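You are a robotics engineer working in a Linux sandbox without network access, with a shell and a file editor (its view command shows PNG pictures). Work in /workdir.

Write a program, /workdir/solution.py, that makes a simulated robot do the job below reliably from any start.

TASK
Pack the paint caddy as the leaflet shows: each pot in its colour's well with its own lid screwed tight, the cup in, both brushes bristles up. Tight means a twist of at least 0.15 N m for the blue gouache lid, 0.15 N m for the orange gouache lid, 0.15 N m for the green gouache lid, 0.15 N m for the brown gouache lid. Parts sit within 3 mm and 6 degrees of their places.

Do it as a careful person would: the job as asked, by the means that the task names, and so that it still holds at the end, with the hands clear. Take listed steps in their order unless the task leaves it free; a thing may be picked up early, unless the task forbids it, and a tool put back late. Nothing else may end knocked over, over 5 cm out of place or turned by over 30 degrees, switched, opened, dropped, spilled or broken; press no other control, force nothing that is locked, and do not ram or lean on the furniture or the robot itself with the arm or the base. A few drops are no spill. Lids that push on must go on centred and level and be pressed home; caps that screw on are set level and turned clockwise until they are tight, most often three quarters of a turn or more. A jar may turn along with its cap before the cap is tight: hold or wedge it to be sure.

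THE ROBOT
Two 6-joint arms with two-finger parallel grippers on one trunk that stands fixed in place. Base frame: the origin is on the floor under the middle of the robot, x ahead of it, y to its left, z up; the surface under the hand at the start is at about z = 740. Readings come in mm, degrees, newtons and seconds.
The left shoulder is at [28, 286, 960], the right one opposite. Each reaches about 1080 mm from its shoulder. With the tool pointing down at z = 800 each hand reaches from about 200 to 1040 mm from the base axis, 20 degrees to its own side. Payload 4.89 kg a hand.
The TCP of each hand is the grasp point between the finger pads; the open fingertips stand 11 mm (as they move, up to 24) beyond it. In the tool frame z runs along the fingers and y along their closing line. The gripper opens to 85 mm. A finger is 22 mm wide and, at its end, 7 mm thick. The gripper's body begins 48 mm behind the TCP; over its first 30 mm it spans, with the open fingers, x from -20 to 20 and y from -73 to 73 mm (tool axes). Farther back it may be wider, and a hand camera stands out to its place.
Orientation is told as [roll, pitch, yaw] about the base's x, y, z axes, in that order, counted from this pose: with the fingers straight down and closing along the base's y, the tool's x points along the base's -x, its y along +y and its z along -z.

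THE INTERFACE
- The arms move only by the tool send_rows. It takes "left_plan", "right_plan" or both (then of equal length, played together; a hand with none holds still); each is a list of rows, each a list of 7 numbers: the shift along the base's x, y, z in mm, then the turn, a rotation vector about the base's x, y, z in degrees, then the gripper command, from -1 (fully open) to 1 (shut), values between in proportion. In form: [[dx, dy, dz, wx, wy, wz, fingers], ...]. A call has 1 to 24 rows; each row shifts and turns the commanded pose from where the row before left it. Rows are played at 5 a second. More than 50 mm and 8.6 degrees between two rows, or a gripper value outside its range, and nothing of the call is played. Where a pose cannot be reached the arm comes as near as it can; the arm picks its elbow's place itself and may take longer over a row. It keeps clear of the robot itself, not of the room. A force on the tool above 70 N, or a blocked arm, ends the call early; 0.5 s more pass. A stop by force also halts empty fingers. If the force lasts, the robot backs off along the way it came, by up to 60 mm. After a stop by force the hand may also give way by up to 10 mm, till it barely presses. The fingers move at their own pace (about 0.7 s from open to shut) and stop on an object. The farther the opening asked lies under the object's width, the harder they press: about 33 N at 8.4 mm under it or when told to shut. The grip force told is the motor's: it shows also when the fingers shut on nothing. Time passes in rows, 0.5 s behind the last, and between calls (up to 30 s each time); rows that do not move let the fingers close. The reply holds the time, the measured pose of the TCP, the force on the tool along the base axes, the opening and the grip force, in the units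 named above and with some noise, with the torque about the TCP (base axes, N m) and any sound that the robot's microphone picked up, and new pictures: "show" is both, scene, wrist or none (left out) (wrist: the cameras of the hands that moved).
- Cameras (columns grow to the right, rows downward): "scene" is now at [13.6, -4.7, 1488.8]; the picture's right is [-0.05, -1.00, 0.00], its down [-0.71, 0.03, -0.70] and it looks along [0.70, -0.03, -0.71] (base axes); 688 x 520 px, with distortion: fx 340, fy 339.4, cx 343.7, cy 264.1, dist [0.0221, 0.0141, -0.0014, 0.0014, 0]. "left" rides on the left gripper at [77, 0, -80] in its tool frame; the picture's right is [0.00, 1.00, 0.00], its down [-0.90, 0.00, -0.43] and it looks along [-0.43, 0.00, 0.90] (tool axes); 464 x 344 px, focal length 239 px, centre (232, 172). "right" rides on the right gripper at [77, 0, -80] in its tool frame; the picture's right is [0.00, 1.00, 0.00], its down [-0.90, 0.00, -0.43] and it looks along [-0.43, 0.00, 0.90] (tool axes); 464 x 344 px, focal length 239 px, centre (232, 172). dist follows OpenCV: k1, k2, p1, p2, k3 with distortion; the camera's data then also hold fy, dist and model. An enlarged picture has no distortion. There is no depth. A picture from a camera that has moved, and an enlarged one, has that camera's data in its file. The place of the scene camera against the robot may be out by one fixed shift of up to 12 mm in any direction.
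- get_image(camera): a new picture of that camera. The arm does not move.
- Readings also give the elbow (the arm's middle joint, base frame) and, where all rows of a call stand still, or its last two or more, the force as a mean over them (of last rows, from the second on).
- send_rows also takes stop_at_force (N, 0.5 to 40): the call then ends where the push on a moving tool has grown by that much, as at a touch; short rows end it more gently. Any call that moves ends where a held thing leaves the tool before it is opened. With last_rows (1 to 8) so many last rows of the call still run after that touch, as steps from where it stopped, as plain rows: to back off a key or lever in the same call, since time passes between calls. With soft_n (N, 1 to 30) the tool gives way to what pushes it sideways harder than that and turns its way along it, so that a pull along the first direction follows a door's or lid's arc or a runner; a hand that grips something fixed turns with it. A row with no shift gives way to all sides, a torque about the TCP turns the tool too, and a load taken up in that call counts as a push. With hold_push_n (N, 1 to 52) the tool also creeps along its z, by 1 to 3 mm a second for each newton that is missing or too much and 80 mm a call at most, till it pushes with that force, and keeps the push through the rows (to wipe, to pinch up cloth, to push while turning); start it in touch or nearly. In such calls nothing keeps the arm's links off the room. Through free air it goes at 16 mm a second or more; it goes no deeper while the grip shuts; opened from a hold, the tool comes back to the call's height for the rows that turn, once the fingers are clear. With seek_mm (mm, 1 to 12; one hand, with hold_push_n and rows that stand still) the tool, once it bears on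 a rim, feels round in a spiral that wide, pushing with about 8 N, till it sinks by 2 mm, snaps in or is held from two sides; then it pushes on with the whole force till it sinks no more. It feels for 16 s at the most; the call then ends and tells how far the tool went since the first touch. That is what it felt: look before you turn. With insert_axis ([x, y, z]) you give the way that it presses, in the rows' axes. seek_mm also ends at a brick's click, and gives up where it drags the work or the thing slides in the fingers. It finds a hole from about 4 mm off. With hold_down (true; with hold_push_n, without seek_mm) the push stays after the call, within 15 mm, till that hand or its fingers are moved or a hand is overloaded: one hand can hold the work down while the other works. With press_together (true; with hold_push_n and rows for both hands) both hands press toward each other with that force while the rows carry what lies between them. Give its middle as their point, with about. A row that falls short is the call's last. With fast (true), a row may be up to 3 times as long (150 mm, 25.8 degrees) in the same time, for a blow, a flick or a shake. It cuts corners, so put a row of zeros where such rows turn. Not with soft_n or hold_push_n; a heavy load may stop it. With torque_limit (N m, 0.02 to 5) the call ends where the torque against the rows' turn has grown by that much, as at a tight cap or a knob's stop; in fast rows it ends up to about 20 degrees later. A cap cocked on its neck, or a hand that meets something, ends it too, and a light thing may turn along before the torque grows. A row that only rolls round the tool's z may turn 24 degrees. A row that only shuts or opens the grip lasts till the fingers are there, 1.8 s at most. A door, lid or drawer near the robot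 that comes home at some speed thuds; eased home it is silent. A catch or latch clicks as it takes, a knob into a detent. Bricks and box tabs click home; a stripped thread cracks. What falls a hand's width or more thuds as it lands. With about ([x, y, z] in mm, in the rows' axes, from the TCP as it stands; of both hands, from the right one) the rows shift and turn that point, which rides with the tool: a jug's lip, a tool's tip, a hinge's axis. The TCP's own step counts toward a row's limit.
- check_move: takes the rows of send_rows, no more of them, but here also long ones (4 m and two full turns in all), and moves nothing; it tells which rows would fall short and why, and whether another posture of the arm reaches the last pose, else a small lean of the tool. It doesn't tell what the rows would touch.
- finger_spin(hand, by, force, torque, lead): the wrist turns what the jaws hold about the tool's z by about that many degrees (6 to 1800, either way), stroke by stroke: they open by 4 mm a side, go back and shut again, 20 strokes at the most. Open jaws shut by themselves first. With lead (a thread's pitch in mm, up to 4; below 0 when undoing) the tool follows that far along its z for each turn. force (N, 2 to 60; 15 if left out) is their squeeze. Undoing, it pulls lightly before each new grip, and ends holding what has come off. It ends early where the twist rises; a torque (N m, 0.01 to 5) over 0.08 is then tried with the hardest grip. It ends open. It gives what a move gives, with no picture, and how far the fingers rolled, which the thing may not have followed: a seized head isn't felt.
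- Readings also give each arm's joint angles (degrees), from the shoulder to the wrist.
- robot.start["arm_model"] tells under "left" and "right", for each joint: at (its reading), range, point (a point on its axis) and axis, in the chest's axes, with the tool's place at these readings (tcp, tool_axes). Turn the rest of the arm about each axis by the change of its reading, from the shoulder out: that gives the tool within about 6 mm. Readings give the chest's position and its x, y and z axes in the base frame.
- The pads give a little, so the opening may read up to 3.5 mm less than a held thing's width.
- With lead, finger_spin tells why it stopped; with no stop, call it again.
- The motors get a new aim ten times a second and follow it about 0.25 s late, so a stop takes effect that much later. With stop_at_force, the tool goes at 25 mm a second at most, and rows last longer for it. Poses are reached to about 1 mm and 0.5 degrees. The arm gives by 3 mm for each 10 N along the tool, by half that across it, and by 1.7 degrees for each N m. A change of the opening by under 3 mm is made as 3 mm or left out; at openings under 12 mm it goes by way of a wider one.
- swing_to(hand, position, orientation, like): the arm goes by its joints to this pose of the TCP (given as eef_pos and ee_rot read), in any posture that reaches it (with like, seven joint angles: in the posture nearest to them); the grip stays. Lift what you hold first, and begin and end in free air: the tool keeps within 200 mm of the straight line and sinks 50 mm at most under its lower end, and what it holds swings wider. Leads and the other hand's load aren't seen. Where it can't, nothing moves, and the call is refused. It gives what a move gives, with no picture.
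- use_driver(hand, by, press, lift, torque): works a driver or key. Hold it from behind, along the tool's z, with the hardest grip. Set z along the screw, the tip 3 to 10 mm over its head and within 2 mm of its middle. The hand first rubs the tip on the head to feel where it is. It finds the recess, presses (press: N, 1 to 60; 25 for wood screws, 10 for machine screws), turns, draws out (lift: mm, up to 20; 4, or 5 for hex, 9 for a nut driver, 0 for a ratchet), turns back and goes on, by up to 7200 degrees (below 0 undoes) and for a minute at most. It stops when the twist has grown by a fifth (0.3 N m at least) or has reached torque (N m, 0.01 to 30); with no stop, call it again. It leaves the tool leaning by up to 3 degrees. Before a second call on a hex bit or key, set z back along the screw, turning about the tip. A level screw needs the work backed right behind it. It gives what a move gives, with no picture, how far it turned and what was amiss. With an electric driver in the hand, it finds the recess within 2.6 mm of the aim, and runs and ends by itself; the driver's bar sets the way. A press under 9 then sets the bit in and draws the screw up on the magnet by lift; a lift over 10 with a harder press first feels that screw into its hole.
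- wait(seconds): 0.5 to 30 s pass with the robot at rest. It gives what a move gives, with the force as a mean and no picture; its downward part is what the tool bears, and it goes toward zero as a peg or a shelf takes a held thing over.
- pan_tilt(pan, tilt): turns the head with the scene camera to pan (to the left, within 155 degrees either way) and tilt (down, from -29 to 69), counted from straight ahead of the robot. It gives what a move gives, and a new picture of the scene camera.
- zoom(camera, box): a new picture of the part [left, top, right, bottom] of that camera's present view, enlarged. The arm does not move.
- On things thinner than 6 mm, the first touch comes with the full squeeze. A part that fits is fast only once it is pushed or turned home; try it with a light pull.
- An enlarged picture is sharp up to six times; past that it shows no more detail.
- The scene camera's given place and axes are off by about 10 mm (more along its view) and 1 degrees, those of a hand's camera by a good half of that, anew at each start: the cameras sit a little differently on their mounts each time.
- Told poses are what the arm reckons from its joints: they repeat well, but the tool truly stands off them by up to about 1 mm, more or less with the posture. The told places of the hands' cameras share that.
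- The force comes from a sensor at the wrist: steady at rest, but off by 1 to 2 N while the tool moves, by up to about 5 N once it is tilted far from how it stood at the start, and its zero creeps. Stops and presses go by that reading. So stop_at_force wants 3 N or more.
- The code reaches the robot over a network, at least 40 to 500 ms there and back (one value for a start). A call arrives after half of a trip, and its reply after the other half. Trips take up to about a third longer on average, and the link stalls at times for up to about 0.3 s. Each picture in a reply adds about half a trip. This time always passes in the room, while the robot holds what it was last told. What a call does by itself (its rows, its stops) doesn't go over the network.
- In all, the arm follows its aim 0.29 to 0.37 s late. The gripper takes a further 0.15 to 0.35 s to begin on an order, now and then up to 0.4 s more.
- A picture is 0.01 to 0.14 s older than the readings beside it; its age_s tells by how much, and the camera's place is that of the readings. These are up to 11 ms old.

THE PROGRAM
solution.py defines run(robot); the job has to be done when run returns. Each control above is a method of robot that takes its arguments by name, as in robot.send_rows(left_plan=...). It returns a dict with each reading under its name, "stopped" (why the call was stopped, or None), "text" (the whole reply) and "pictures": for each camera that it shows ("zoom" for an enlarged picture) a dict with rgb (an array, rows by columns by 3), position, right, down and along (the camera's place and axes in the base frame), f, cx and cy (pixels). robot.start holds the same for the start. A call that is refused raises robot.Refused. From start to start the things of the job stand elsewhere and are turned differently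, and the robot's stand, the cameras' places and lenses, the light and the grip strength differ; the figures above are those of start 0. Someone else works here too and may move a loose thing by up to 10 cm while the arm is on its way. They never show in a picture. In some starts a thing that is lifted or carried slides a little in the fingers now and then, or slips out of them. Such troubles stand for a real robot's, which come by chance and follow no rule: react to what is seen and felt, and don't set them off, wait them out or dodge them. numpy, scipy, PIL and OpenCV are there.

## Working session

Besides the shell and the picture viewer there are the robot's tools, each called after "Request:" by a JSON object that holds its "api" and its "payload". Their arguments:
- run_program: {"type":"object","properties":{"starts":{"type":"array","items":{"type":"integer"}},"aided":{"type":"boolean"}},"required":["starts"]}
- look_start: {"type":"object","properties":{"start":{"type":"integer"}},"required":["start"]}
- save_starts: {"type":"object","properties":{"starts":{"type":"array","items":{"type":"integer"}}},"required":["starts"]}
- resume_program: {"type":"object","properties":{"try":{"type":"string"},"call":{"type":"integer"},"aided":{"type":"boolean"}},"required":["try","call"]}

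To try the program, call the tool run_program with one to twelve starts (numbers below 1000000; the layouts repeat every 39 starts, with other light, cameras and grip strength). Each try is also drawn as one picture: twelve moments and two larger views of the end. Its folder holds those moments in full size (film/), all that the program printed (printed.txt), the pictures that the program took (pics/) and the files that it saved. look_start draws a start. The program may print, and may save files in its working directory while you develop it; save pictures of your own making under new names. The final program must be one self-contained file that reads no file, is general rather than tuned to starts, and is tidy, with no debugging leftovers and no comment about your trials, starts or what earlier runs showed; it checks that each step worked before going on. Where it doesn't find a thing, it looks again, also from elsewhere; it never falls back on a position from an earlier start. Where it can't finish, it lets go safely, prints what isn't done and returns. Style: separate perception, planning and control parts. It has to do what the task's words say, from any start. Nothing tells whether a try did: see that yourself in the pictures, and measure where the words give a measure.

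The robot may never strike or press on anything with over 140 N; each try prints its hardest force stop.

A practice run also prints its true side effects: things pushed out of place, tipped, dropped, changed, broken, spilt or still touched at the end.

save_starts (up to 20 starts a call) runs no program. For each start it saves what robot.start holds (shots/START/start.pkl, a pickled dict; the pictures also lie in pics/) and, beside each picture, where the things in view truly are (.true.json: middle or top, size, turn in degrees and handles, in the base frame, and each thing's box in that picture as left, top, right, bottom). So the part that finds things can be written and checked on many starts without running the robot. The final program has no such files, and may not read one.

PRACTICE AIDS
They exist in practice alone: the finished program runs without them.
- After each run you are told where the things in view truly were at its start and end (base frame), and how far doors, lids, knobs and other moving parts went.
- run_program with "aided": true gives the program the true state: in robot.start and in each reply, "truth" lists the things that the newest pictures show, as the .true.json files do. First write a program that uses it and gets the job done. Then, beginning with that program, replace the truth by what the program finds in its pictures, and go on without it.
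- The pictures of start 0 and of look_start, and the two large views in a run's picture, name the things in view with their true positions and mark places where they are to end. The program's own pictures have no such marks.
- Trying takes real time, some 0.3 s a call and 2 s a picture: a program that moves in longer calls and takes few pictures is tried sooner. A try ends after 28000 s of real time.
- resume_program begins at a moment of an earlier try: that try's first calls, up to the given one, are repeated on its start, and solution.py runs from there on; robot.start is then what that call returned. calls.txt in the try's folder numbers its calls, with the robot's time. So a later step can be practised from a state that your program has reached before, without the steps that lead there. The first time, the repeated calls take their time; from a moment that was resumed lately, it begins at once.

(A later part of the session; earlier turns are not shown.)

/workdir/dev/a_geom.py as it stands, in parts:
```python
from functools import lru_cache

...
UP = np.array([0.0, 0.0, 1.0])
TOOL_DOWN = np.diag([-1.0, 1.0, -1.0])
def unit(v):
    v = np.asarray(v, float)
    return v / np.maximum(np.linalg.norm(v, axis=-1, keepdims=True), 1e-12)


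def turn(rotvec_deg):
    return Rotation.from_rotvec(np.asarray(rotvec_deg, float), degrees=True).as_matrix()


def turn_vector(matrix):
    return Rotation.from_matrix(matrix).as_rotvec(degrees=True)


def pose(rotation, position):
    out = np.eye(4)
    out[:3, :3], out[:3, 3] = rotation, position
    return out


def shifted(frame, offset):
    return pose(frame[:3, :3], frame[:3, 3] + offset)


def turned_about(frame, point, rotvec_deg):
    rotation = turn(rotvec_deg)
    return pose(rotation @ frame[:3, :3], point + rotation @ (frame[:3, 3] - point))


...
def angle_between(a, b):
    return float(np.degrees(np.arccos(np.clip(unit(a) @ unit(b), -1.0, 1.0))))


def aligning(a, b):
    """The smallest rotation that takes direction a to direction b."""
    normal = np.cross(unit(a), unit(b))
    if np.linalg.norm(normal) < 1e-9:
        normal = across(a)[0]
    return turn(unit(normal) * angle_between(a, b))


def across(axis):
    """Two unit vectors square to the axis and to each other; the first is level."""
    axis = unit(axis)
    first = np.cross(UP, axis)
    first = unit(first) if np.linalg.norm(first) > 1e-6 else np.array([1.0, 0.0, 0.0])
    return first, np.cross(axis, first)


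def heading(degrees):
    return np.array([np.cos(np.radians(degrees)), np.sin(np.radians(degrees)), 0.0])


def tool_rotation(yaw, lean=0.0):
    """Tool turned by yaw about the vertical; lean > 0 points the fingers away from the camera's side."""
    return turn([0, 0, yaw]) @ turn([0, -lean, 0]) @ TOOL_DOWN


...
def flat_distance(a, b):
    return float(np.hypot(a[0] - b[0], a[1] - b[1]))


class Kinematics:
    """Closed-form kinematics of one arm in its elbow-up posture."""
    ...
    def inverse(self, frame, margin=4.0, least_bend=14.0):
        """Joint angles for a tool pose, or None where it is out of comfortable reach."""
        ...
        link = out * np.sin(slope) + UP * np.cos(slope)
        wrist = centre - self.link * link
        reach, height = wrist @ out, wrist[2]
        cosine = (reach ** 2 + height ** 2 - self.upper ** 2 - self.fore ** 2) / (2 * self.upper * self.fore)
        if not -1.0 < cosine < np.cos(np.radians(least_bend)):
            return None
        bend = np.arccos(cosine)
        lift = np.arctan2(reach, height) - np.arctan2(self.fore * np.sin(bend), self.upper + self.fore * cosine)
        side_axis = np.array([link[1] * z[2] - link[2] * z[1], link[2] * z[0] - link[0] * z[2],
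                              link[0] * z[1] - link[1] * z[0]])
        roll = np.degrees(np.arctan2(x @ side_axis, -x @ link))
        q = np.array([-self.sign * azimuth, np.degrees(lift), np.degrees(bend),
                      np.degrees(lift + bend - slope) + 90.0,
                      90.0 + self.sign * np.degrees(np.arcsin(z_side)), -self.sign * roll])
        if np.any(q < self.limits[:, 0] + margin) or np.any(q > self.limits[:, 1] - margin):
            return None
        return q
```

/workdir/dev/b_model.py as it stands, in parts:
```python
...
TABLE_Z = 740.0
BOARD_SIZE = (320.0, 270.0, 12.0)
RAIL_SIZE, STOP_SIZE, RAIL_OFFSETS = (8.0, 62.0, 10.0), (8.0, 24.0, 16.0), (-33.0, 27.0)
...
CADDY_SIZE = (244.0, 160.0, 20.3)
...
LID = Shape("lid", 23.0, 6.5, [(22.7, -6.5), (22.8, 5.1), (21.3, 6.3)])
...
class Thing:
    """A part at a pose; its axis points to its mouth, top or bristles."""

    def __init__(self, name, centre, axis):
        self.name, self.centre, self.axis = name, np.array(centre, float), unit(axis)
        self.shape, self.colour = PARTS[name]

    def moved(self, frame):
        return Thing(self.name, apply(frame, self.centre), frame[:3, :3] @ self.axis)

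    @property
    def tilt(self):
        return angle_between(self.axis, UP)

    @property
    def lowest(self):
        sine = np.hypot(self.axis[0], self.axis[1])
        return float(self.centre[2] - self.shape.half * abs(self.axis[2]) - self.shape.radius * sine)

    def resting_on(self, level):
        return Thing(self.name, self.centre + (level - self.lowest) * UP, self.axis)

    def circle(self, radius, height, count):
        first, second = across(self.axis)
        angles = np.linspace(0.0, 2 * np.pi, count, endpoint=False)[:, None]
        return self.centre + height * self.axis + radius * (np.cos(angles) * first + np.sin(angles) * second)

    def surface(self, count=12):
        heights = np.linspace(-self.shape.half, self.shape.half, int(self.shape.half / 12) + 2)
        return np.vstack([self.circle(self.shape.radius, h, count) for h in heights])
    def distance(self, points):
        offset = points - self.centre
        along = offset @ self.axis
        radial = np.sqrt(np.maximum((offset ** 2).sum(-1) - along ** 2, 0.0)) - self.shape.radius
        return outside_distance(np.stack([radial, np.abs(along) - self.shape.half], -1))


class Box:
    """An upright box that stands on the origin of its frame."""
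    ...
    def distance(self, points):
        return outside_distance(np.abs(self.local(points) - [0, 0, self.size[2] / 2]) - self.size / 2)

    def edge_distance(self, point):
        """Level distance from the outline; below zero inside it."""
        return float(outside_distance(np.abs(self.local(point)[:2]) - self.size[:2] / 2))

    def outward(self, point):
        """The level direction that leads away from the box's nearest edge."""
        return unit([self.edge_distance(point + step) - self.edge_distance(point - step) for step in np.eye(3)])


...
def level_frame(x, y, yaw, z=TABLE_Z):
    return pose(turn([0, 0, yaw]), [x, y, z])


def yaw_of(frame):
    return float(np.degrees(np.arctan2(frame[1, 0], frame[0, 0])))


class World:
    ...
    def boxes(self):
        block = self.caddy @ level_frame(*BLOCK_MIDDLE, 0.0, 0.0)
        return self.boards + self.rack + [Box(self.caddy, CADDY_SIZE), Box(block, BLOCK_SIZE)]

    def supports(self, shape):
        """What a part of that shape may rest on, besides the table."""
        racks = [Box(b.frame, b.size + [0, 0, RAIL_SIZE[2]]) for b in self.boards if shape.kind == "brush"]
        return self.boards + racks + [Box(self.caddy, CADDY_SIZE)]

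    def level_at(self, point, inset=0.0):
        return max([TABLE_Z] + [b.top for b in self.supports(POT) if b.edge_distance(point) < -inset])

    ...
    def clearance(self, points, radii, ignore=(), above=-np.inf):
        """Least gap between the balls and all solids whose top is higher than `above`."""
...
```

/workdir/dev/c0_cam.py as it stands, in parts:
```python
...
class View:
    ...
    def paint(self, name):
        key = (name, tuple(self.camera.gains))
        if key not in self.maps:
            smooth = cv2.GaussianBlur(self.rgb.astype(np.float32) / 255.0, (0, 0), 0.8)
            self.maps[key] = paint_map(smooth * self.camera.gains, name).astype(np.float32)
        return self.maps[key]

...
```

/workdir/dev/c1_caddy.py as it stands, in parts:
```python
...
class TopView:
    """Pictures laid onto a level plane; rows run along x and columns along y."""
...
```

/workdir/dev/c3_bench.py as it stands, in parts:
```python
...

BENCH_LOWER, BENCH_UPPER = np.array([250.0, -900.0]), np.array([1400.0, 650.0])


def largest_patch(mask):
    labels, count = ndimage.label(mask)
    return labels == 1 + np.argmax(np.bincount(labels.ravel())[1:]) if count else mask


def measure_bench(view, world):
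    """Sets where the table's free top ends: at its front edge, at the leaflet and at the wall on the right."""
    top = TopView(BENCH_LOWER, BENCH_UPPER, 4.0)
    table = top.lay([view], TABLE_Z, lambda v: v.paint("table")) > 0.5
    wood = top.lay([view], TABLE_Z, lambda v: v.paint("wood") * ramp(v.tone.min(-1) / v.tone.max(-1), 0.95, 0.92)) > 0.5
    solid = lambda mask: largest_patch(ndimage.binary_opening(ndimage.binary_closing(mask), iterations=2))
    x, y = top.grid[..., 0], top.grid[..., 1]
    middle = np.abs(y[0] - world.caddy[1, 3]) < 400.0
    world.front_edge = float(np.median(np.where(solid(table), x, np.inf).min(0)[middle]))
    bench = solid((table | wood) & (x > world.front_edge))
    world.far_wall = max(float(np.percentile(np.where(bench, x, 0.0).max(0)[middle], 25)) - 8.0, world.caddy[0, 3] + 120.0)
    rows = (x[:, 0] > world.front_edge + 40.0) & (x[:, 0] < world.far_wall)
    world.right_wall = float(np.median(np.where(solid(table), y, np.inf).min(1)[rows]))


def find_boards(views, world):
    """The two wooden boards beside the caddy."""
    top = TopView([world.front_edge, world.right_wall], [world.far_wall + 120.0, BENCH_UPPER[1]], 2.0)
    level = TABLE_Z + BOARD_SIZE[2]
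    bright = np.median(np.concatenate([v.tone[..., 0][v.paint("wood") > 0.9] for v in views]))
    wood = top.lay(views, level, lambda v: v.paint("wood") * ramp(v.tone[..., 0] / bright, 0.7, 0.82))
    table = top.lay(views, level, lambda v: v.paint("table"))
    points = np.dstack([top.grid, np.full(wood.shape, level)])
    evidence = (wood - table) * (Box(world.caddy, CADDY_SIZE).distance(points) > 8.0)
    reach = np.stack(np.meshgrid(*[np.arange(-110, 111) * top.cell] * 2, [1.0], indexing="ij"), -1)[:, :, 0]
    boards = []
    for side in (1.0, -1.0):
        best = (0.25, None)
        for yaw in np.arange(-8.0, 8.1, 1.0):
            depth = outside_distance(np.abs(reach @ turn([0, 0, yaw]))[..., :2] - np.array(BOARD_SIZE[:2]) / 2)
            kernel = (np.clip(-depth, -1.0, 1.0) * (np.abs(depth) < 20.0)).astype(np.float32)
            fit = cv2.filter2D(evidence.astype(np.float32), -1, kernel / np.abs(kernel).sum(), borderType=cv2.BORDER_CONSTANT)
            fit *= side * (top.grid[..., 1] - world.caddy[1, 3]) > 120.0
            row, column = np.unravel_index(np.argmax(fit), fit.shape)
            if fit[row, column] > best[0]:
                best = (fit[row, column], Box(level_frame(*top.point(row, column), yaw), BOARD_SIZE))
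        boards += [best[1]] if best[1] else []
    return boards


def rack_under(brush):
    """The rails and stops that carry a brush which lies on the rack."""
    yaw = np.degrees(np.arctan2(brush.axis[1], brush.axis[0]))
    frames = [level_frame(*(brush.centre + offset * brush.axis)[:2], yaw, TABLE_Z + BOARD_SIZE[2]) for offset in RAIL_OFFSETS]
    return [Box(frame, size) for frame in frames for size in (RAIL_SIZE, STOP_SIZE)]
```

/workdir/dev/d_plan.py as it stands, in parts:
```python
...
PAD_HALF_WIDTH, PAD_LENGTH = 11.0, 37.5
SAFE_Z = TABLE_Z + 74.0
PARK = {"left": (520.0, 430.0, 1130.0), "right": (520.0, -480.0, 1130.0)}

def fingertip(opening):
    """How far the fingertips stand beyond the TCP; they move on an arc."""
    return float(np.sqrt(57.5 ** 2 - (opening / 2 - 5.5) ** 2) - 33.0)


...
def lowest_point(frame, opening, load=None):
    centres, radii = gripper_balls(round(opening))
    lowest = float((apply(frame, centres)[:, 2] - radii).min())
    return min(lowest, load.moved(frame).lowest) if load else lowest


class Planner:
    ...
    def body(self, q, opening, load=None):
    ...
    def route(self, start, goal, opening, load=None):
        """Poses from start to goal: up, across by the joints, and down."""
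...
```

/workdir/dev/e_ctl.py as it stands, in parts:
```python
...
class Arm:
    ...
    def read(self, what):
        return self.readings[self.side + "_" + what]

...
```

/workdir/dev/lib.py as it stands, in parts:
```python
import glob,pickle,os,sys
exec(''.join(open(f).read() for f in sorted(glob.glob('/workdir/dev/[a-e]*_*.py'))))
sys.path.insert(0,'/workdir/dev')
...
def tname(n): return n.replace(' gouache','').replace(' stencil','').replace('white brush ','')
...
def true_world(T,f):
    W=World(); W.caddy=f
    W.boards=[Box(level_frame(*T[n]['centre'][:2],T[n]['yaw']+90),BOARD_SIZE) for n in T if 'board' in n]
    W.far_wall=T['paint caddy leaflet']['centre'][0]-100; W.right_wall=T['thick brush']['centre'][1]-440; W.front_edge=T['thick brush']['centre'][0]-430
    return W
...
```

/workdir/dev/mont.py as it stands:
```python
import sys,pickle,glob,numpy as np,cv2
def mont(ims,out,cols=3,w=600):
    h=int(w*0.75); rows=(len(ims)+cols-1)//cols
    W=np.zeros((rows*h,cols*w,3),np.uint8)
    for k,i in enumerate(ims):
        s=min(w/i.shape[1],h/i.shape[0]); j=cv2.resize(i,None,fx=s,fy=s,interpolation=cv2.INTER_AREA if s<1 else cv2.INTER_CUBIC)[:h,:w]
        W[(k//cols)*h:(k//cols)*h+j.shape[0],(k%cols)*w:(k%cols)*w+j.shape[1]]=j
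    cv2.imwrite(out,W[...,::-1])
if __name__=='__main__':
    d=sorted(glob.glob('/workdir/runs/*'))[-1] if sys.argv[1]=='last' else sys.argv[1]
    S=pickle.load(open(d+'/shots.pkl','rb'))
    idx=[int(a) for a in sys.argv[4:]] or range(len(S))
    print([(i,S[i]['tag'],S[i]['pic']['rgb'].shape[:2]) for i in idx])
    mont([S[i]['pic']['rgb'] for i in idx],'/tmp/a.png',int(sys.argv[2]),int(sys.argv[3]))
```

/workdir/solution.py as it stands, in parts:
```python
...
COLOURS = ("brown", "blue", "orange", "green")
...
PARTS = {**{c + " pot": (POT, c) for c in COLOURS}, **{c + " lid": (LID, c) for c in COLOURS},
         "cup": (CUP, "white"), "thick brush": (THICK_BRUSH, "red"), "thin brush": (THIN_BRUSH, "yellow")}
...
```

```bash
cd /workdir/dev; python3 - <<'E'
s=open('c3_bench.py').read()
a=s.index('def largest_patch'); b=s.index('def find_boards')
s=s[:a]+'''def measure_bench(view, world):
    """Sets where the table's free top ends: at its front edge, at the leaflet and at the wall on the right."""
    top = TopView(BENCH_LOWER, BENCH_UPPER, 4.0)
    table = ndimage.binary_closing(top.lay([view], TABLE_Z, lambda v: v.paint("table")) > 0.5)
    labels, _ = ndimage.label(ndimage.binary_opening(table, iterations=3))
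    areas = np.where(labels > 0, np.bincount(labels.ravel())[labels], 0)
    main, patches = areas == areas.max(), areas * top.cell ** 2 > 2500.0
    x, y = top.grid[..., 0], top.grid[..., 1]
    aside = np.abs(y[0] - world.caddy[1, 3])
    world.front_edge = float(np.median(np.where(main, x, np.inf).min(0)[aside < 400.0]))
    leaflet = np.percentile(np.where(patches, x, 0.0).max(0)[aside < 130.0], 70)
    world.far_wall = max(float(leaflet) - 8.0, world.caddy[0, 3] + 120.0)
    rows = (x[:, 0] > world.front_edge + 40.0) & (x[:, 0] < world.far_wall)
    world.right_wall = float(np.percentile(np.where(patches, y, BENCH_UPPER[1]).min(1)[rows], 40)) - TABLE_RIM


'''+s[b:]
s=s.replace('np.array([1400.0, 650.0])\n','np.array([1400.0, 650.0])\nTABLE_RIM = 18.0\n')
open('c3_bench.py','w').write(s)
s=open('b_model.py').read()
a=s.index('        racks = [Box('); b=s.index('    def level_at')
s=s[:a]+'''        caddy, high = Box(self.caddy, CADDY_SIZE), BOARD_SIZE[2] + RAIL_SIZE[2]
        if shape.kind != "brush":
            return self.boards + [caddy]
        if not self.rack:
            return [Box(b.frame, [*BOARD_SIZE[:2], high]) for b in self.boards] + [caddy]
        middle = np.mean([b.frame[:3, 3] for b in self.rack], axis=0)
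        return self.boards + [Box(level_frame(*middle[:2], yaw_of(self.rack[0].frame)), [40.0, 110.0, high]), caddy]

'''+s[b:]
s=s.replace('''    def circle(self''','''    @property
    def axes(self):
        """A rotation whose z is the axis and whose x is level."""
        return np.column_stack([*across(self.axis), self.axis])

    def settled(self):
        """The thing with its axis made plumb or level where it nearly is."""
        if abs(self.axis[2]) > 0.997:
            return Thing(self.name, self.centre, UP * self.axis[2])
        return Thing(self.name, self.centre, self.axis * [1, 1, abs(self.axis[2]) > 0.05])

    def circle(self''')
open('b_model.py','w').write(s)

s=open('d_plan.py').read()
s=s.replace('(520.0, 430.0, 1130.0), "right": (520.0, -480.0, 1130.0)','(500.0, 430.0, 1150.0), "right": (500.0, -400.0, 1150.0)')
s+='''

HOVER, APPROACH = 64.0, 70.0

# For each kind: the stretch of its axis that the pads may bear on, the least length of that
# contact, and heights for the pads' middle with the best first.
HOLDS = {"pot": ((-20.0, 13.0), 11.0, (4.0, 8.0, 11.0, -2.0)),
         "cup": ((-20.0, 23.0), 12.0, (9.0, 13.0, 16.0, 2.0)),
         "lid": ((-6.5, 5.5), 5.5, (2.0,)),
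         "brush": ((-30.0, 40.0), 7.0, (2.0, -6.0, 10.0, -14.0, 20.0))}


def gripping(thing, spin, lean, height):
    """The tool's pose when it is spun about the thing's axis and leans from it, with the pads at that height."""
    rotation = thing.axes @ tool_rotation(spin, lean)
    depth = fingertip(2 * thing.shape.radius) - PAD_HALF_WIDTH
    return pose(rotation, thing.centre + height * thing.axis - depth * rotation[:, 2])


def contact_length(load):
    """How much of a held thing's side lies on the pads."""
    heights = np.arange(*HOLDS[load.shape.kind][0], 0.5)
    x, _, z = (load.centre + heights[:, None] * load.axis).T
    tip = fingertip(2 * load.shape.radius)
    return 0.5 * np.count_nonzero((np.abs(x) < PAD_HALF_WIDTH) & (z < tip) & (z > tip - PAD_LENGTH))


def following(tool, old, new):
    """The tool's pose carried along by the least move that takes a thing from one pose to another."""
    return shifted(turned_about(tool, old.centre, turn_vector(aligning(old.axis, new.axis))), new.centre - old.centre)


def backed(tool, distance):
    return shifted(tool, -distance * tool[:3, 2])


def crowding(gap):
    return 0.0 if gap >= 12.0 else 60.0 / max(gap, 1.0) - 5.0


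Transfer = namedtuple("Transfer", "cost side thing grasp opening goal")


class GraspPlanner(Planner):
    """Finds how one arm takes a part, sets it down and turns a lid."""

    def strain(self, frame):
        """A cost that grows as the pose nears the end of the arm's reach or of the wrist's turn."""
        q = self.kin.inverse(frame)
        return 0.03 * abs(q[5]) + 0.3 * max(35.0 - q[2], 0.0)

    def placing(self, load, goal):
        """The best (cost, pose) that puts the held thing on the goal, or None."""
        width, best = 2 * load.shape.radius, None
        level = self.world.level_at(goal.centre)
        toward = unit(np.cross([0.0, 1.0, 0.0], load.axis))
        held = np.column_stack([toward, np.cross(load.axis, toward), load.axis])
        for spin in range(0, 360, 15):
            rotation = goal.axes @ turn([0, 0, spin]) @ held.T
            frame = pose(rotation, goal.centre - rotation @ load.centre)
            if rotation[2, 2] > -0.45 or lowest_point(frame, width) < level + 0.9:
                continue
            gap = self.clearance([shifted(frame, HOVER * UP), frame, backed(frame, APPROACH)], width + 10.0,
                                 ignore=(load.name,), above=level + 0.5)
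            if gap is not None and gap > 2.5:
                cost = crowding(gap) + self.strain(frame) + 0.1 * angle_between(rotation[:, 2], -UP) + 20 * abs(rotation[2, 1])
                best = (cost, frame) if best is None or cost < best[0] else best
        return best

    def taking(self, thing, frame):
        """The best (cost, opening) for taking the thing at that pose, or None."""
        width = 2 * thing.shape.radius
        level = min(self.world.level_at(thing.centre), thing.lowest + 0.5)
        options = dict(ignore=(thing.name,), above=level + 1.0)
        closed = self.clearance([frame, shifted(frame, 16.0 * UP)], width, **options)
        if closed is None or closed < 1.3:
            return None
        choices = []
        for margin in (20.0, 10.0):
            gap = self.clearance([backed(frame, d) for d in (APPROACH, 35.0, 15.0, 0.0)], width + margin, **options)
            if gap is not None and gap > 1.3 and lowest_point(frame, width + margin) > level + 0.8:
                choices.append((0.5 * crowding(closed) + crowding(gap) + 0.4 * (20.0 - margin), width + margin))
        return (min(choices)[0] + self.strain(frame), min(choices)[1]) if choices else None

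    def grasps(self, thing, leans):
        """Poses that grip the thing well and stay above its support, as (cost, pose), the cheapest first."""
        _, least, heights = HOLDS[thing.shape.kind]
        width = 2 * thing.shape.radius
        level = min(self.world.level_at(thing.centre), thing.lowest + 0.5)
        found = []
        for lean, lean_cost in leans:
            for spin in range(0, 360, 15):
                rotation = thing.axes @ tool_rotation(spin, lean)
                slant = angle_between(rotation[:, 2], -UP)
                if slant > 56.0 or abs(rotation[2, 1]) > 0.52 or self.kin.inverse(gripping(thing, spin, lean, heights[0])) is None:
                    continue
                for rank, height in enumerate(heights):
                    frame = gripping(thing, spin, lean, height)
                    lift = max(level + 1.4 - lowest_point(frame, width), 0.0)
                    for extra in (0.0,) if thing.tilt < 3.0 and thing.shape is not LID else (0.0, 1.5, 3.0, 5.0):
                        raised = shifted(frame, (lift + extra) * UP)
                        length = contact_length(thing.moved(np.linalg.inv(raised)))
                        if length >= least:
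                            cost = lean_cost + 0.1 * slant + 25 * abs(rotation[2, 1]) + 2 * rank + extra + 20 * least / length
                            found.append((cost, raised))
        return sorted(found, key=lambda pair: pair[0])

    def transfer(self, side, thing, goal, leans):
        """The cheapest way to take the thing and put it on the goal, or None."""
        best, placings = None, {}
        for cost, frame in self.grasps(thing, leans):
            if best and cost + min(p[0] for p in placings.values() if p) >= best.cost:
                break
            load = thing.moved(np.linalg.inv(frame))
            key = (*np.round(load.centre[::2]), *np.round(load.axis * 20))
            taking = self.taking(thing, frame) if placings.get(key, True) else None
            if taking and key not in placings:
                placings[key] = self.placing(load, goal)
            if taking and placings[key] and (best is None or cost + taking[0] + placings[key][0] < best.cost):
                best = Transfer(cost + taking[0] + placings[key][0], side, thing, frame, taking[1], goal)
        return best

    def stroke(self, lid, opening):
        """The longest clockwise stroke on a lid that sits on its pot, as (cost, spin at its start, lean, sweep)."""
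        best = None
        for lean in (0, 6, -6, 12, -12, 18, -18, 25, -25, 32, -32):
            if best and best[0] < abs(lean):
                break
            sweep, roll = -10, None
            for spin in range(-360, 361, 10):
                frame = gripping(lid, spin, lean, 0.0)
                gap = self.clearance([frame, backed(frame, APPROACH)], opening, ignore=(lid.name, lid.colour + " pot"))
                q = self.kin.inverse(frame) if gap is not None and gap > 3.0 else None
                sweep = -10 if q is None else sweep + 10 if roll is None or abs(q[5] - roll) < 30.0 else 0
                roll = None if q is None else q[5]
                cost = abs(lean) + 1500.0 / max(min(sweep, 280), 1)
                if sweep >= 40 and (best is None or cost < best[0]):
                    best = (cost, spin, lean, sweep)
        return best


def leans_for(thing, goal, final):
    """Leans of the tool from the thing's axis that suit this move, each with its cost."""
    both = lambda leans, cost: [(sign * lean, cost(lean)) for lean in leans for sign in (1, -1) if sign > 0 or lean]
    if thing.tilt < 45.0:
        return both((0, 8, 16, 24, 32) + (() if final else (40,)), lambda lean: 0.8 * lean)
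    if goal.tilt < 45.0:
        return both((36, 40, 45, 50, 55, 60), lambda lean: 0.4 * abs(lean - 45))
    return both((90, 80, 100, 70, 110, 60, 120, 50, 130), lambda lean: 0.2 * abs(lean - 90))


def free_spots(world, thing, count=4):
    """Points on the bare table before the caddy with room for the thing and the fingers."""
    wanted = np.array([max(world.front_edge + 130.0, world.caddy[0, 3] - 230.0),
                       world.caddy[1, 3] + np.clip(thing.centre[1] - world.caddy[1, 3], -120.0, 120.0)])
    solids = world.boxes() + [t for n, t in world.things.items() if n != thing.name]
    points = np.array([(x, y, TABLE_Z + 8.0) for x in np.arange(world.front_edge + 85.0, world.caddy[0, 3], 20.0)
                       for y in np.arange(world.right_wall + 170.0, 400.0, 20.0)])
    room = np.min([solid.distance(points) for solid in solids], axis=0) - thing.shape.half
    cost = np.linalg.norm(points[:, :2] - wanted, axis=1) + 6.0 * np.maximum(75.0 - room, 0.0)
    spots = []
    for index in np.argsort(cost):
        if room[index] > 22.0 and len(spots) < count and all(flat_distance(points[index], s) > 90.0 for s in spots):
            spots.append(points[index])
    return spots


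def rests(world, thing, upright):
    """Poses on free spots in which the thing can be left for a while."""
    for spot in free_spots(world, thing):
        for axis in [UP] if upright else [heading(a) for a in (180, 140, 220, 100, 260, 50, 310, 0)]:
            yield Thing(thing.name, spot, axis).resting_on(TABLE_Z)


def plan_move(planners, world, thing):
    """The next move that brings the thing nearer to its place: straight there, or by way of a rest on the table."""

    def cheapest(source, goal, final):
        moves = [p.transfer(side, source, goal, leans_for(source, goal, final)) for side, p in planners.items()]
        return min([m for m in moves if m], key=lambda m: m.cost, default=None)

    is_brush, place = thing.shape.kind == "brush", world.place(thing.name)
    direct = cheapest(thing, place, True) if is_brush or thing.tilt < 45.0 else None
    if direct:
        return direct
    for upright in (False,) if is_brush else (True,) if thing.tilt < 45.0 else (True, False):
        for goal in rests(world, thing, upright):
            move = cheapest(thing, goal, False)
            if move and (not is_brush or cheapest(goal, place, True)):
                return move
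    return None
'''
open('d_plan.py','w').write(s)
s=open('a_geom.py').read()
s=s.replace('from functools import lru_cache','from collections import namedtuple\nfrom functools import lru_cache')
open('a_geom.py','w').write(s)
E
export OMP_NUM_THREADS=1; python3 t14.py 0 > /tmp/p.txt & python3 t14.py 1 | head -12; wait; head -12 /tmp/p.txt; python3 - <<'E'
import json,glob
for k in (2,3,5,14,20,29,32,33,35,11,36,6,8):
    T=json.load(open(glob.glob('/workdir/shots/%d/pics/*scene.true.json'%k)[0]))['things']
    print(k,[(t['name'],t['centre'],t['yaw'],t['tilt'],t['box']) for t in T if t['tilt']>3 and 'brush' not in t['name'][-6:]][:2]) if k in(2,5,36) else 0
E
```

```text
_start2 far -99 right -429 front -445 [-1.  0.  0.] [-1.  2.  0.] 0.5s
start15 far -102 right -431 front -447 [ 0. -2.  1.] [-3.  0.  0.] 0.4s
start28 far -103 right -429 front -445 [-1.  0.  0.] [-1.  2.  0.] 0.4s
_start3 far -101 right -429 front -445 [ 1. -1.  0.] [-3.  0.  0.] 0.4s
start36 far -103 right -431 front -447 [-1. -2.  2.] [-1.  2.  0.] 0.5s
_start5 far -100 right -429 front -445 [-1.  1.  0.] [-1.  2.  0.] 0.5s
    brown pot 0.52/0.48 [-0.44 -0.24 -0.06] 0/0
_start8 far -103 right -429 front -447 [-2.  0. -4.] [-1.  2.  0.] 0.5s
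3.1648454666137695
pot [0.37 0.47 0.59] [0.22 0.27 0.48] [0.92 0.68 0.05]
lid [0.42 0.58 0.66] [0.39 0.47 0.53] [1.16 0.64 0.25]
cup [0.74 0.75 0.79] [0.5  0.53 0.55] [1.01 0.77 0.21]
start11 far -96 right -429 front -445 [-3.  0.  0.] [-1.  2.  0.] 0.5s
start14 far -100 right -431 front -445 [-1.  0.  0.] [-3.  0.  0.] 0.4s
start19 far -100 right -429 front -447 [-3. -2.  0.] [-3.  2. -1.] 0.4s
start29 far -103 right -431 front -447 [-3.  0.  0.] [-1.  2.  0.] 0.4s
start32 far -102 right -429 front -445 [1. 0. 0.] [-1.  2.  0.] 0.4s
start37 far -102 right -428 front -415 [-3.  0.  0.] [1. 1. 4.] 0.4s
    brown pot 0.45/0.41 [ 0.83  1.25 -0.01] 0/0
start50 far -100 right -429 front -445 [-1.  0.  0.] [-3.  2.  0.] 0.5s
3.9160170555114746
pot [0.39 0.46 0.52] [0.23 0.27 0.51] [0.88 0.46 0.05]
lid [0.51 0.56 0.63] [0.36 0.39 0.43] [1.42 0.66 0.23]
cup [0.69 0.69 0.75] [0.44 0.5  0.52] [1.03 0.58 0.06]
2 [('blue gouache pot', [699.0, 289.0, 761.0], 87.0, 90, [256, 276, 271, 294])]
5 [('orange gouache pot', [588.0, 69.0, 761.0], 91.0, 90, [274, 263, 291, 286]), ('orange gouache lid', [815.0, -506.0, 755.0], -147.0, 22, [445, 196, 459, 207])]
36 [('white brush cup', [690.0, 251.0, 769.0], -4.0, 23, [227, 282, 247, 302]), ('orange gouache lid', [709.0, -356.0, 756.0], 121.0, 27, [437, 270, 454, 286])]
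```

```bash
cd /workdir/dev; cat >> lib.py <<'E'
import json
def layout(k,flip=1):
    st=pickle.load(open('/workdir/shots/%d/start.pkl'%k,'rb')); T={}
    for f in glob.glob('/workdir/shots/%d/pics/*.true.json'%k): T.update({tname(t['name']):t for t in json.load(open(f))['things']})
    c=T['wooden paint caddy']; W=true_world(T,level_frame(*c['centre'][:2],c['yaw'])); W.right_wall=T['thick brush']['centre'][1]-429; W.front_edge=T['thick brush']['centre'][0]-445
    for n,t in T.items():
        if n not in PARTS: continue
        p=np.array(t['centre'])
        if 'brush' in n: a=[1,0,0]
        elif t['tilt']>80: a=heading(t['yaw']+90*flip)
        elif t['tilt']>3: b=min(W.boards,key=lambda b:abs(b.edge_distance(p))); a=turn(t['tilt']*np.cross(UP,b.outward(p)))@UP
        else: a=UP
        th=Thing(n,p,a)
        th=th.resting_on(762 if 'brush' in n else 740 if th.lowest<746 else 752); W.things[n]=th
    W.rack=rack_under(W.things['thick brush'])+rack_under(W.things['thin brush'])
    return st,W
ORDER=[c+' pot' for c in COLOURS]+[c+' lid' for c in COLOURS]+['cup','thick brush','thin brush']
E
cat > t15.py <<'E'
from lib import *
import time
for k in [int(a) for a in sys.argv[1:]]:
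  for flip in (1,-1):
    st,W=layout(k,flip); P={s:GraspPlanner(Kinematics(st,s),W) for s in('left','right')}; t0=time.time(); line=[]
    if flip==-1 and not any(t.tilt>80 and t.shape.kind!='brush' for t in W.things.values()): continue
    for n in ORDER:
        if n not in W.things: line.append(n+' unseen'); continue
        for step in range(4):
            t=W.things[n]; m=plan_move(P,W,t)
            if m is None: line.append('**%s NOPLAN**'%n); W.things[n]=W.place(n); break
            load=t.moved(np.linalg.inv(m.grasp)); pl=P[m.side].placing(load,m.goal)[1]; p=P[m.side]
            r1=p.route(pose(TOOL_DOWN,PARK[m.side]),backed(m.grasp,APPROACH),m.opening); r2=p.route(shifted(m.grasp,16*UP),shifted(pl,HOVER*UP),2*t.shape.radius,load)
            W.things[n]=m.goal; fin=flat_distance(m.goal.centre,W.place(n).centre)<1
            lean=180-angle_between(load.axis,UP)
            if r1 is None or r2 is None: line.append('**%s noroute %d%d**'%(n,r1 is None,r2 is None))
            if (not fin and 'brush' not in n) or m.cost>75 or (lean>20 and 'brush' not in n): line.append('%s%s:%s%.0f c%.0f'%(n[:2]+n[-3:],'' if fin else '>rest',m.side[0],lean,m.cost))
            if 'brush' in n and fin: line.append('B%d%s%+.0f'%(step,m.side[0],lean*-np.sign(load.axis[0])))
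            if fin: break
        if 'lid' in n:
            s=min([(p.stroke(W.things[n],58.0) or (999,),sd) for sd,p in P.items()])
            if s[0][0]>8: line.append('S%s%s'%(n[:2],s[0][2:] or '**NONE**'))
    print(k,'%.0fs'%(time.time()-t0),' | '.join(line))
E
export OMP_NUM_THREADS=1; python3 t15.py $(seq 0 2 38) > /tmp/p.txt & python3 t15.py $(seq 1 2 38); wait; cat /tmp/p.txt
```

```text
Traceback (most recent call last):
Traceback (most recent call last):
  File "/workdir/dev/t15.py", line 5, in <module>
    st,W=layout(k,flip); P={s:GraspPlanner(Kinematics(st,s),W) for s in('left','right')}; t0=time.time(); line=[]
         ~~~~~~^^^^^^^^
  File "/workdir/dev/lib.py", line 40, in layout
    c=T['wooden paint caddy']; W=true_world(T,level_frame(*c['centre'][:2],c['yaw'])); W.right_wall=T['thick brush']['centre'][1]-429; W.front_edge=T['thick brush']['centre'][0]-445
                                 ~~~~~~~~~~^^^^^^^^^^^^^^^^^^^^^^^^^^^^^^^^^^^^^^^^^^
  File "/workdir/dev/lib.py", line 18, in true_world
    W.far_wall=T['paint caddy leaflet']['centre'][0]-100; W.right_wall=T['thick brush']['centre'][1]-440; W.front_edge=T['thick brush']['centre'][0]-430
               ~^^^^^^^^^^^^^^^^^^^^^^^
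KeyError: 'paint caddy leaflet'
  File "/workdir/dev/t15.py", line 5, in <module>
    st,W=layout(k,flip); P={s:GraspPlanner(Kinematics(st,s),W) for s in('left','right')}; t0=time.time(); line=[]
         ~~~~~~^^^^^^^^
  File "/workdir/dev/lib.py", line 40, in layout
    c=T['wooden paint caddy']; W=true_world(T,level_frame(*c['centre'][:2],c['yaw'])); W.right_wall=T['thick brush']['centre'][1]-429; W.front_edge=T['thick brush']['centre'][0]-445
                                 ~~~~~~~~~~^^^^^^^^^^^^^^^^^^^^^^^^^^^^^^^^^^^^^^^^^^
  File "/workdir/dev/lib.py", line 18, in true_world
    W.far_wall=T['paint caddy leaflet']['centre'][0]-100; W.right_wall=T['thick brush']['centre'][1]-440; W.front_edge=T['thick brush']['centre'][0]-430
               ~^^^^^^^^^^^^^^^^^^^^^^^
KeyError: 'paint caddy leaflet'
```

```bash
cd /workdir/dev; sed -i "s/W.far_wall=T\['paint caddy leaflet'\]\['centre'\]\[0\]-100/W.far_wall=T['thick brush']['centre'][0]+130/" lib.py; export OMP_NUM_THREADS=1; python3 t15.py $(seq 0 2 38) > /tmp/p.txt 2>&1 & python3 t15.py $(seq 1 2 38); wait; cat /tmp/p.txt
```

```text
Still running in the background as job /tmp/bash_jobs.1000/95e808195069 (pid 3084).
```

```bash
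cat /tmp/bash_jobs.1000/95e808195069/stdout | head -40; echo; cat /tmp/p.txt | head; ps aux | grep t15 | head -3
```

```text
0 45s B1r-45 | **thin brush NOPLAN**
2 34s blpot>rest:l45 c19 | Sbr(12, 90) | cucup:r24 c45 | B1r+45 | **thin brush NOPLAN**
2 33s blpot>rest:l50 c26 | Sbr(12, 90) | cucup:r24 c45 | B1r+45 | **thin brush NOPLAN**
4 41s B1r-45 | **thin brush NOPLAN**
Traceback (most recent call last):
  File "/workdir/dev/t15.py", line 5, in <module>
    st,W=layout(k,flip); P={s:GraspPlanner(Kinematics(st,s),W) for s in('left','right')}; t0=time.time(); line=[]
         ~~~~~~^^^^^^^^
  File "/workdir/dev/lib.py", line 46, in layout
    elif t['tilt']>3: b=min(W.boards,key=lambda b:abs(b.edge_distance(p))); a=turn(t['tilt']*np.cross(UP,b.outward(p)))@UP
agent     3112  0.0  0.0   4320  2592 ?        S    22:16   0:00 grep t15
```

```bash
kill -- -$(cat /tmp/bash_jobs.1000/95e808195069/pid) 2>/dev/null; sleep 1; cat /tmp/bash_jobs.1000/95e808195069/stdout | head -30; tail -3 /tmp/p.txt; ps aux | grep t15 | head -3; cd /workdir/dev; sed -n '/^class GraspPlanner/,/^    def taking/p' d_plan.py
```

```text
    elif t['tilt']>3: b=min(W.boards,key=lambda b:abs(b.edge_distance(p))); a=turn(t['tilt']*np.cross(UP,b.outward(p)))@UP
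                        ~~~^^^^^^^^^^^^^^^^^^^^^^^^^^^^^^^^^^^^^^^^^^^^^^^
ValueError: min() iterable argument is empty
agent     3137  0.0  0.0   4320  2652 ?        S    22:22   0:00 grep t15
class GraspPlanner(Planner):
    """Finds how one arm takes a part, sets it down and turns a lid."""

    def strain(self, frame):
        """A cost that grows as the pose nears the end of the arm's reach or of the wrist's turn."""
        q = self.kin.inverse(frame)
        return 0.03 * abs(q[5]) + 0.3 * max(35.0 - q[2], 0.0)

    def placing(self, load, goal):
        """The best (cost, pose) that puts the held thing on the goal, or None."""
        width, best = 2 * load.shape.radius, None
        level = self.world.level_at(goal.centre)
        toward = unit(np.cross([0.0, 1.0, 0.0], load.axis))
        held = np.column_stack([toward, np.cross(load.axis, toward), load.axis])
        for spin in range(0, 360, 15):
            rotation = goal.axes @ turn([0, 0, spin]) @ held.T
            frame = pose(rotation, goal.centre - rotation @ load.centre)
            if rotation[2, 2] > -0.45 or lowest_point(frame, width) < level + 0.9:
                continue
            gap = self.clearance([shifted(frame, HOVER * UP), frame, backed(frame, APPROACH)], width + 10.0,
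                                 ignore=(load.name,), above=level + 0.5)
            if gap is not None and gap > 2.5:
                cost = crowding(gap) + self.strain(frame) + 0.1 * angle_between(rotation[:, 2], -UP) + 20 * abs(rotation[2, 1])
                best = (cost, frame) if best is None or cost < best[0] else best
        return best

    def taking(self, thing, frame):
```

```bash
cd /workdir/dev; python3 - <<'E'
s=open('lib.py').read()
s=s.replace("    W.far_wall=T['thick brush']","    if len(W.boards)<2: b=T['thick brush']['centre']; W.boards=[Box(level_frame(b[0]-38,b[1]+dy,0),BOARD_SIZE) for dy in (-95,475)]\n    W.far_wall=T['thick brush']")
open('lib.py','w').write(s)
E
cat > t16.py <<'E'
from lib import *
import time
st,W=layout(0); p=GraspPlanner(Kinematics(st,'right'),W)
for n in ORDER[:-1]: W.things[n]=W.place(n)
g=W.place('thin brush'); print(g.axes)
for lean in (36,45,55,-45,-55):
  for h in (2,20,35):
    row=[]
    for spin in range(0,360,15):
        f=gripping(g,spin,lean,h)
        t0=time.time(); gap=p.clearance([shifted(f,HOVER*UP),f,backed(f,APPROACH)],22,ignore=('thin brush',),above=761); dt=time.time()-t0
        row.append('  .' if gap is None else '%3.0f'%gap)
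    print('%3d %2d'%(lean,h),' '.join(row))
print(dt)
E
timeout 100 python3 t16.py
```

```text
[[1. 0. 0.]
 [0. 1. 0.]
 [0. 0. 1.]]
 36  2  -5   5   6   8  11  15  15  15  12   .   .   .   .   .   .   .   .   .  -5  -9 -14 -13 -14 -15
 36 20  -5   5   6   8  11  15  19  16  12   .   .   .   .   .   .   .   .   .   1  -6 -14 -13 -14 -14
 36 35   3   6   6   8  11  15  19  16  12   .   .   .   .   .   .   .   .   .   1  -5  -9  -9  -9  -1
 45  2  -0   6   6   8  11  15  15  15  -1   .   .   .   .   .   .   .   .   .  -3  -8 -18 -12 -19 -10
 45 20  -0   6   6   8  11  15  19  16  -1   .   .   .   .   .   .   .   .   .  -0  -8 -18 -12 -17 -10
 45 35   4   6   6   8  11  15  19  16  -1   .   .   .   .   .   .   .   .   .  -0  -8 -14 -12  -8  -1
 55  2   5   6   7   8  11  15  10  13 -20   .   .   .   .   .   .   .   .   .   .  -9 -23 -23 -15  -5
 55 20   5   6   7   8  11  15  19  16   .   .   .   .   .   .   .   .   .   .   .  -9 -18 -12 -15  -5
 55 35   6   6   7   8  11  15  19  16   .   .   .   .   .   .   .   .   .   .   .  -9 -18 -10  -6  -3
-45  2   .   .   .   .   .   .  -3  -8 -18 -12 -19 -10   .   .   6   8  11  15  15  15  -1   .   .   .
-45 20   .   .   .   .   .   .  -0  -8 -18 -12 -17 -10   .   .   6   8  11  15  19  16  -1   .   .   .
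-45 35   .   .   .   .   .   .  -0  -8 -14 -12  -8  -1   .   .   6   8  11  15  19  16  -1   .   .   .
-55  2   .   .   .   .   .   .   .  -9 -18 -12 -15  -5   .   .   7   8  11  15  15  15 -20   .   .   .
-55 20   .   .   .   .   .   .   .  -9 -18 -12 -15  -5   .   .   7   8  11  15  19  16   .   .   .   .
-55 35   .   .   .   .   .   .   .  -9 -18 -10  -6  -3   .   .   7   8  11  15  19  16   .   .   .   .
7.104873657226562e-05
```

```bash
cd /workdir/dev; sed -i 's/(0.0, 1.5, 3.0, 5.0):/(0.0, 1.5, 3.0, 4.5, 6.5):/' d_plan.py; export OMP_NUM_THREADS=1; timeout 250 python3 -m cProfile -s tottime t15.py 0 5 9 | head -28 | cut -c1-150
```

```text
0 12s B1r-45 | B1r-45
5 15s orpot>rest:l45 c19 | orlid:r24 c57 | B1r-45 | B1r-45
5 16s orpot>rest:l45 c18 | orlid:r24 c57 | B1r-45 | B1r-45
9 15s brpot:r32 c48 | Sbr(12, 90) | grlid:r32 c58 | cucup:l24 c48 | B1r-45 | B1r-45
         71992984 function calls (71966534 primitive calls) in 59.202 seconds

   Ordered by: internal time

   ncalls  tottime  percall  cumtime  percall filename:lineno(function)
  2557331    7.160    0.000    7.160    0.000 {method 'reduce' of 'numpy.ufunc' objects}
   484260    5.250    0.000   17.399    0.000 numeric.py:1556(cross)
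  2905560    4.384    0.000    6.854    0.000 numeric.py:1420(normalize_axis_tuple)
   113556    3.470    0.000    4.605    0.000 <string>:122(inverse)
  1452780    2.978    0.000   11.069    0.000 numeric.py:1482(moveaxis)
  1069803    2.875    0.000    5.762    0.000 _linalg.py:2623(norm)
   378996    1.845    0.000    2.012    0.000 <string>:23(turn)
   255564    1.704    0.000    8.066    0.000 <string>:250(distance)
    25399    1.399    0.000   16.468    0.001 <string>:308(clearance)
   385386    1.392    0.000    7.815    0.000 <string>:262(outside_distance)
   538969    1.309    0.000    3.746    0.000 <string>:18(unit)
   111457    1.140    0.000    4.452    0.000 <string>:233(distance)
    61618    1.085    0.000   14.681    0.000 <string>:985(body)
    67786    1.064    0.000    6.161    0.000 <string>:107(chain)
   273929    0.983    0.000    1.024    0.000 <string>:247(local)
    89666    0.949    0.000    1.172    0.000 <string>:1071(contact_length)
   203358    0.891    0.000    0.891    0.000 <string>:110(<lambda>)
10414139/10412816    0.876    0.000    0.877    0.000 {built-in method builtins.len}
  5811120    0.870    0.000    1.276    0.000 numeric.py:1469(<genexpr>)
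```

```bash
cd /workdir/dev; python3 - <<'E'
import glob
for f in glob.glob('[a-e]*_*.py'):
    s=open(f).read(); s=s.replace('np.cross(','cross(')
    if f=='a_geom.py':
        s=s.replace('def turn(rotvec','''def cross(a, b):
    return np.array([a[1] * b[2] - a[2] * b[1], a[2] * b[0] - a[0] * b[2], a[0] * b[1] - a[1] * b[0]], float)


def turn(rotvec''',1)
        a=s.index('        side_axis = np.array'); b=s.index('        roll = np.degrees')
        s=s[:a]+s[b:].replace('x @ side_axis','x @ cross(link, z)')
    open(f,'w').write(s)
E
export OMP_NUM_THREADS=1; timeout 500 python3 -u t15.py $(seq 0 2 38) > /tmp/p.txt 2>&1 & timeout 500 python3 -u t15.py $(seq 1 2 38); wait; cat /tmp/p.txt
```

```text
1 7s blpot:r24 c42 | B1r-45 | B1r-45
3 46s **green pot NOPLAN** | B1r-45 | B1r-45
3 7s grpot>rest:l55 c57 | B1r-45 | B1r-45
5 7s orpot>rest:l45 c19 | orlid:r24 c57 | B1r-45 | B1r-45
5 7s orpot>rest:l45 c18 | orlid:r24 c57 | B1r-45 | B1r-45
7 6s B1r-45 | B1r-45
9 7s brpot:r32 c48 | Sbr(12, 90) | grlid:r32 c58 | cucup:l24 c48 | B1r-45 | B1r-45
11 16s **green lid NOPLAN** | cucup>rest:l50 c38 | B1r-45 | B1r-45
11 15s **green lid NOPLAN** | cucup>rest:r45 c46 | B1r-45 | B1r-45
13 7s brpot:r24 c40 | B1r-45 | B1r-45
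15 6s grlid:r24 c59 | B1r-45 | B1r-45
17 5s B1r-45 | B1r-45
19 6s orlid:r24 c50 | B1r-45 | B1r-45
21 7s grlid:r24 c54 | B1r-45 | B1r-45
23 6s orpot:r32 c51 | Sbr(6, 130) | B1r-45 | B1r-45
25 5s B1r-45 | B1r-45
27 5s **brown pot noroute 01** | brpot:l32 c54 | B1r-45 | B1r-45
29 8s blpot>rest:l60 c71 | brlid:r32 c59 | B1r-45 | B1r-45
29 9s blpot>rest:l90 c42 | blpot>rest:l45 c19 | brlid:r32 c59 | B1r-45 | B1r-45
31 5s B1r-45 | B1r-45
33 9s blpot>rest:l45 c18 | B1r-45 | B1r-45
33 9s blpot>rest:l45 c18 | B1r-45 | B1r-45
35 11s orpot>rest:r45 c20 | B1r-45 | B1r-45
35 11s orpot>rest:l50 c25 | B1r-45 | B1r-45
37 9s grlid:r32 c61 | **cup noroute 01** | cucup:l32 c46 | B1r-45 | B1r-45
0 6s B1r-45 | B1r-45
2 8s blpot>rest:l45 c19 | Sbr(12, 90) | cucup:r24 c45 | B1r-45 | B1r-45
2 8s blpot>rest:l50 c26 | Sbr(12, 90) | cucup:r24 c45 | B1r-45 | B1r-45
4 6s B1r-45 | B1r-45
6 7s orlid:r24 c49 | B1r-45 | B1r-45
8 10s blpot:r24 c41 | Sbr(6, 130) | B1r-45 | B1r-45
10 9s **brown pot noroute 01** | brpot:l32 c52 | blpot:l24 c41 | brlid:r24 c41 | B1r-45 | B1r-45
12 7s blpot:l24 c39 | B1r-45 | B1r-45
14 9s brpot>rest:l60 c38 | B1r-45 | B1r-45
14 8s brpot>rest:l45 c18 | B1r-45 | B1r-45
16 6s blpot:l24 c44 | B1r-45 | B1r-45
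18 7s brpot:l24 c41 | orpot:r24 c40 | B1r-45 | B1r-45
20 6s blpot>rest:l45 c18 | bllid:r24 c41 | B1r-45 | B1r-45
20 6s blpot>rest:l45 c18 | bllid:r24 c41 | B1r-45 | B1r-45
22 6s B1r-45 | B1r-45
24 5s brpot:r24 c40 | orpot:l24 c45 | B1r-45 | B1r-45
26 5s grlid:r24 c44 | B1r-45 | B1r-45
28 8s brpot:r32 c48 | Sbr(12, 90) | orlid:r24 c57 | cucup:r24 c43 | B1r-45 | B1r-45
30 6s B1r-45 | B1r-45
32 10s grpot>rest:l60 c56 | orlid:r24 c52 | B1l-45 | B1l-45
32 10s grpot>rest:r60 c57 | orlid:r24 c52 | B1l-45 | B1l-45
34 5s B1r-45 | B1r-45
36 7s B1r-45 | B1r-45
38 6s B1r-45 | B1r-45
```

```bash
cd /workdir/dev; cat > t16.py <<'E'
from lib import *
for k,n in ((3,'green pot'),(11,'green lid')):
    st,W=layout(k); t=W.things[n]; print(k,t.centre,t.axis,W.caddy[:2,3],yaw_of(W.caddy),W.far_wall,[(m,q.centre) for m,q in W.things.items() if flat_distance(q.centre,t.centre)<100])
    for side in('left','right'):
        p=GraspPlanner(Kinematics(st,side),W); G=p.grasps(t,[(l,0) for l in ((0,16,-16,32,-32) if k==11 else (45,-45,60,-60,90,-90))])
        R=[]
        for c,f in G:
            w=2*t.shape.radius; o=dict(ignore=(n,),above=741.5)
            a=p.clearance([f,shifted(f,16*UP)],w,**o); b=p.clearance([backed(f,d) for d in (70,35,15,0)],w+10,**o)
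            if a is not None and b is not None: R.append((min(a,b),a,b,*f[:3,2],*f[:3,1],lowest_point(f,w+10)))
        print(side,len(G),len(R)); print(np.array(sorted(R)[-3:]))
st,W=layout(27); P={s:GraspPlanner(Kinematics(st,s),W) for s in('left','right')}; t=W.things['brown pot']; m=plan_move(P,W,t); p=P[m.side]
load=t.moved(np.linalg.inv(m.grasp)); print(t.centre,p.kin.inverse(m.grasp),p.kin.inverse(shifted(m.grasp,16*UP)),p.raised(shifted(m.grasp,16*UP),SAFE_Z,42,load),W.far_wall)
f=shifted(m.grasp,16*UP); print(W.clearance(*p.body(p.kin.inverse(f),42,load),ignore=(t.name,)))
E
timeout 200 python3 t16.py
```

```text
3 [896.  33. 761.] [-0.02 -1.    0.  ] [793. -85.] -91.0 993.0 [('green pot', array([896.,  33., 761.]))]
left 100 100
[[ -6.48  -4.65  -6.48   0.44   0.49  -0.75   0.87  -0.02   0.5  743.14]
 [ -6.48  -5.22  -6.48   0.44   0.49  -0.75   0.87  -0.02   0.5  743.14]
 [ -6.48  -5.22  -6.48   0.44   0.49  -0.75  -0.87   0.02  -0.5  743.14]]
right 306 296
[[ -2.83  -2.34  -2.83   0.01   0.71  -0.71   1.    -0.02  -0.   751.11]
 [ -1.99  -1.99  -1.39   0.01   0.71  -0.71  -1.     0.02   0.   753.11]
 [ -1.99  -1.99  -1.39   0.01   0.71  -0.71   1.    -0.02  -0.   753.11]]
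11 [841.  -32.  746.5] [0. 0. 1.] [663. -65.] -91.0 893.0 [('cup', array([832.,  16., 762.])), ('green lid', array([841. , -32. , 746.5]))]
left 184 176
[[ -2.5   -2.5    1.47   0.26  -0.46  -0.85  -0.87  -0.5    0.   742.98]
 [ -1.43  -1.43   1.71   0.26  -0.46  -0.85  -0.87  -0.5    0.   744.48]
 [ -1.43  -1.43   1.71   0.26  -0.46  -0.85   0.87   0.5    0.   744.48]]
right 212 200
[[ -2.5   -2.5    1.47   0.26  -0.46  -0.85  -0.87  -0.5    0.   742.98]
 [ -1.43  -1.43   1.71   0.26  -0.46  -0.85  -0.87  -0.5    0.   744.48]
 [ -1.43  -1.43   1.71   0.26  -0.46  -0.85   0.87   0.5    0.   744.48]]
[1019.  232.  777.] [  3.73  68.66  46.64 147.25  91.98   3.17] [  3.73  67.42  46.68 146.05  91.98   3.17] [[  -0.85    0.      0.53 1012.97]
 [   0.      1.      0.    232.  ]
 [  -0.53    0.     -0.85  856.64]
 [   0.      0.      0.      1.  ]] 1039.0
-0.9999999999995453
```

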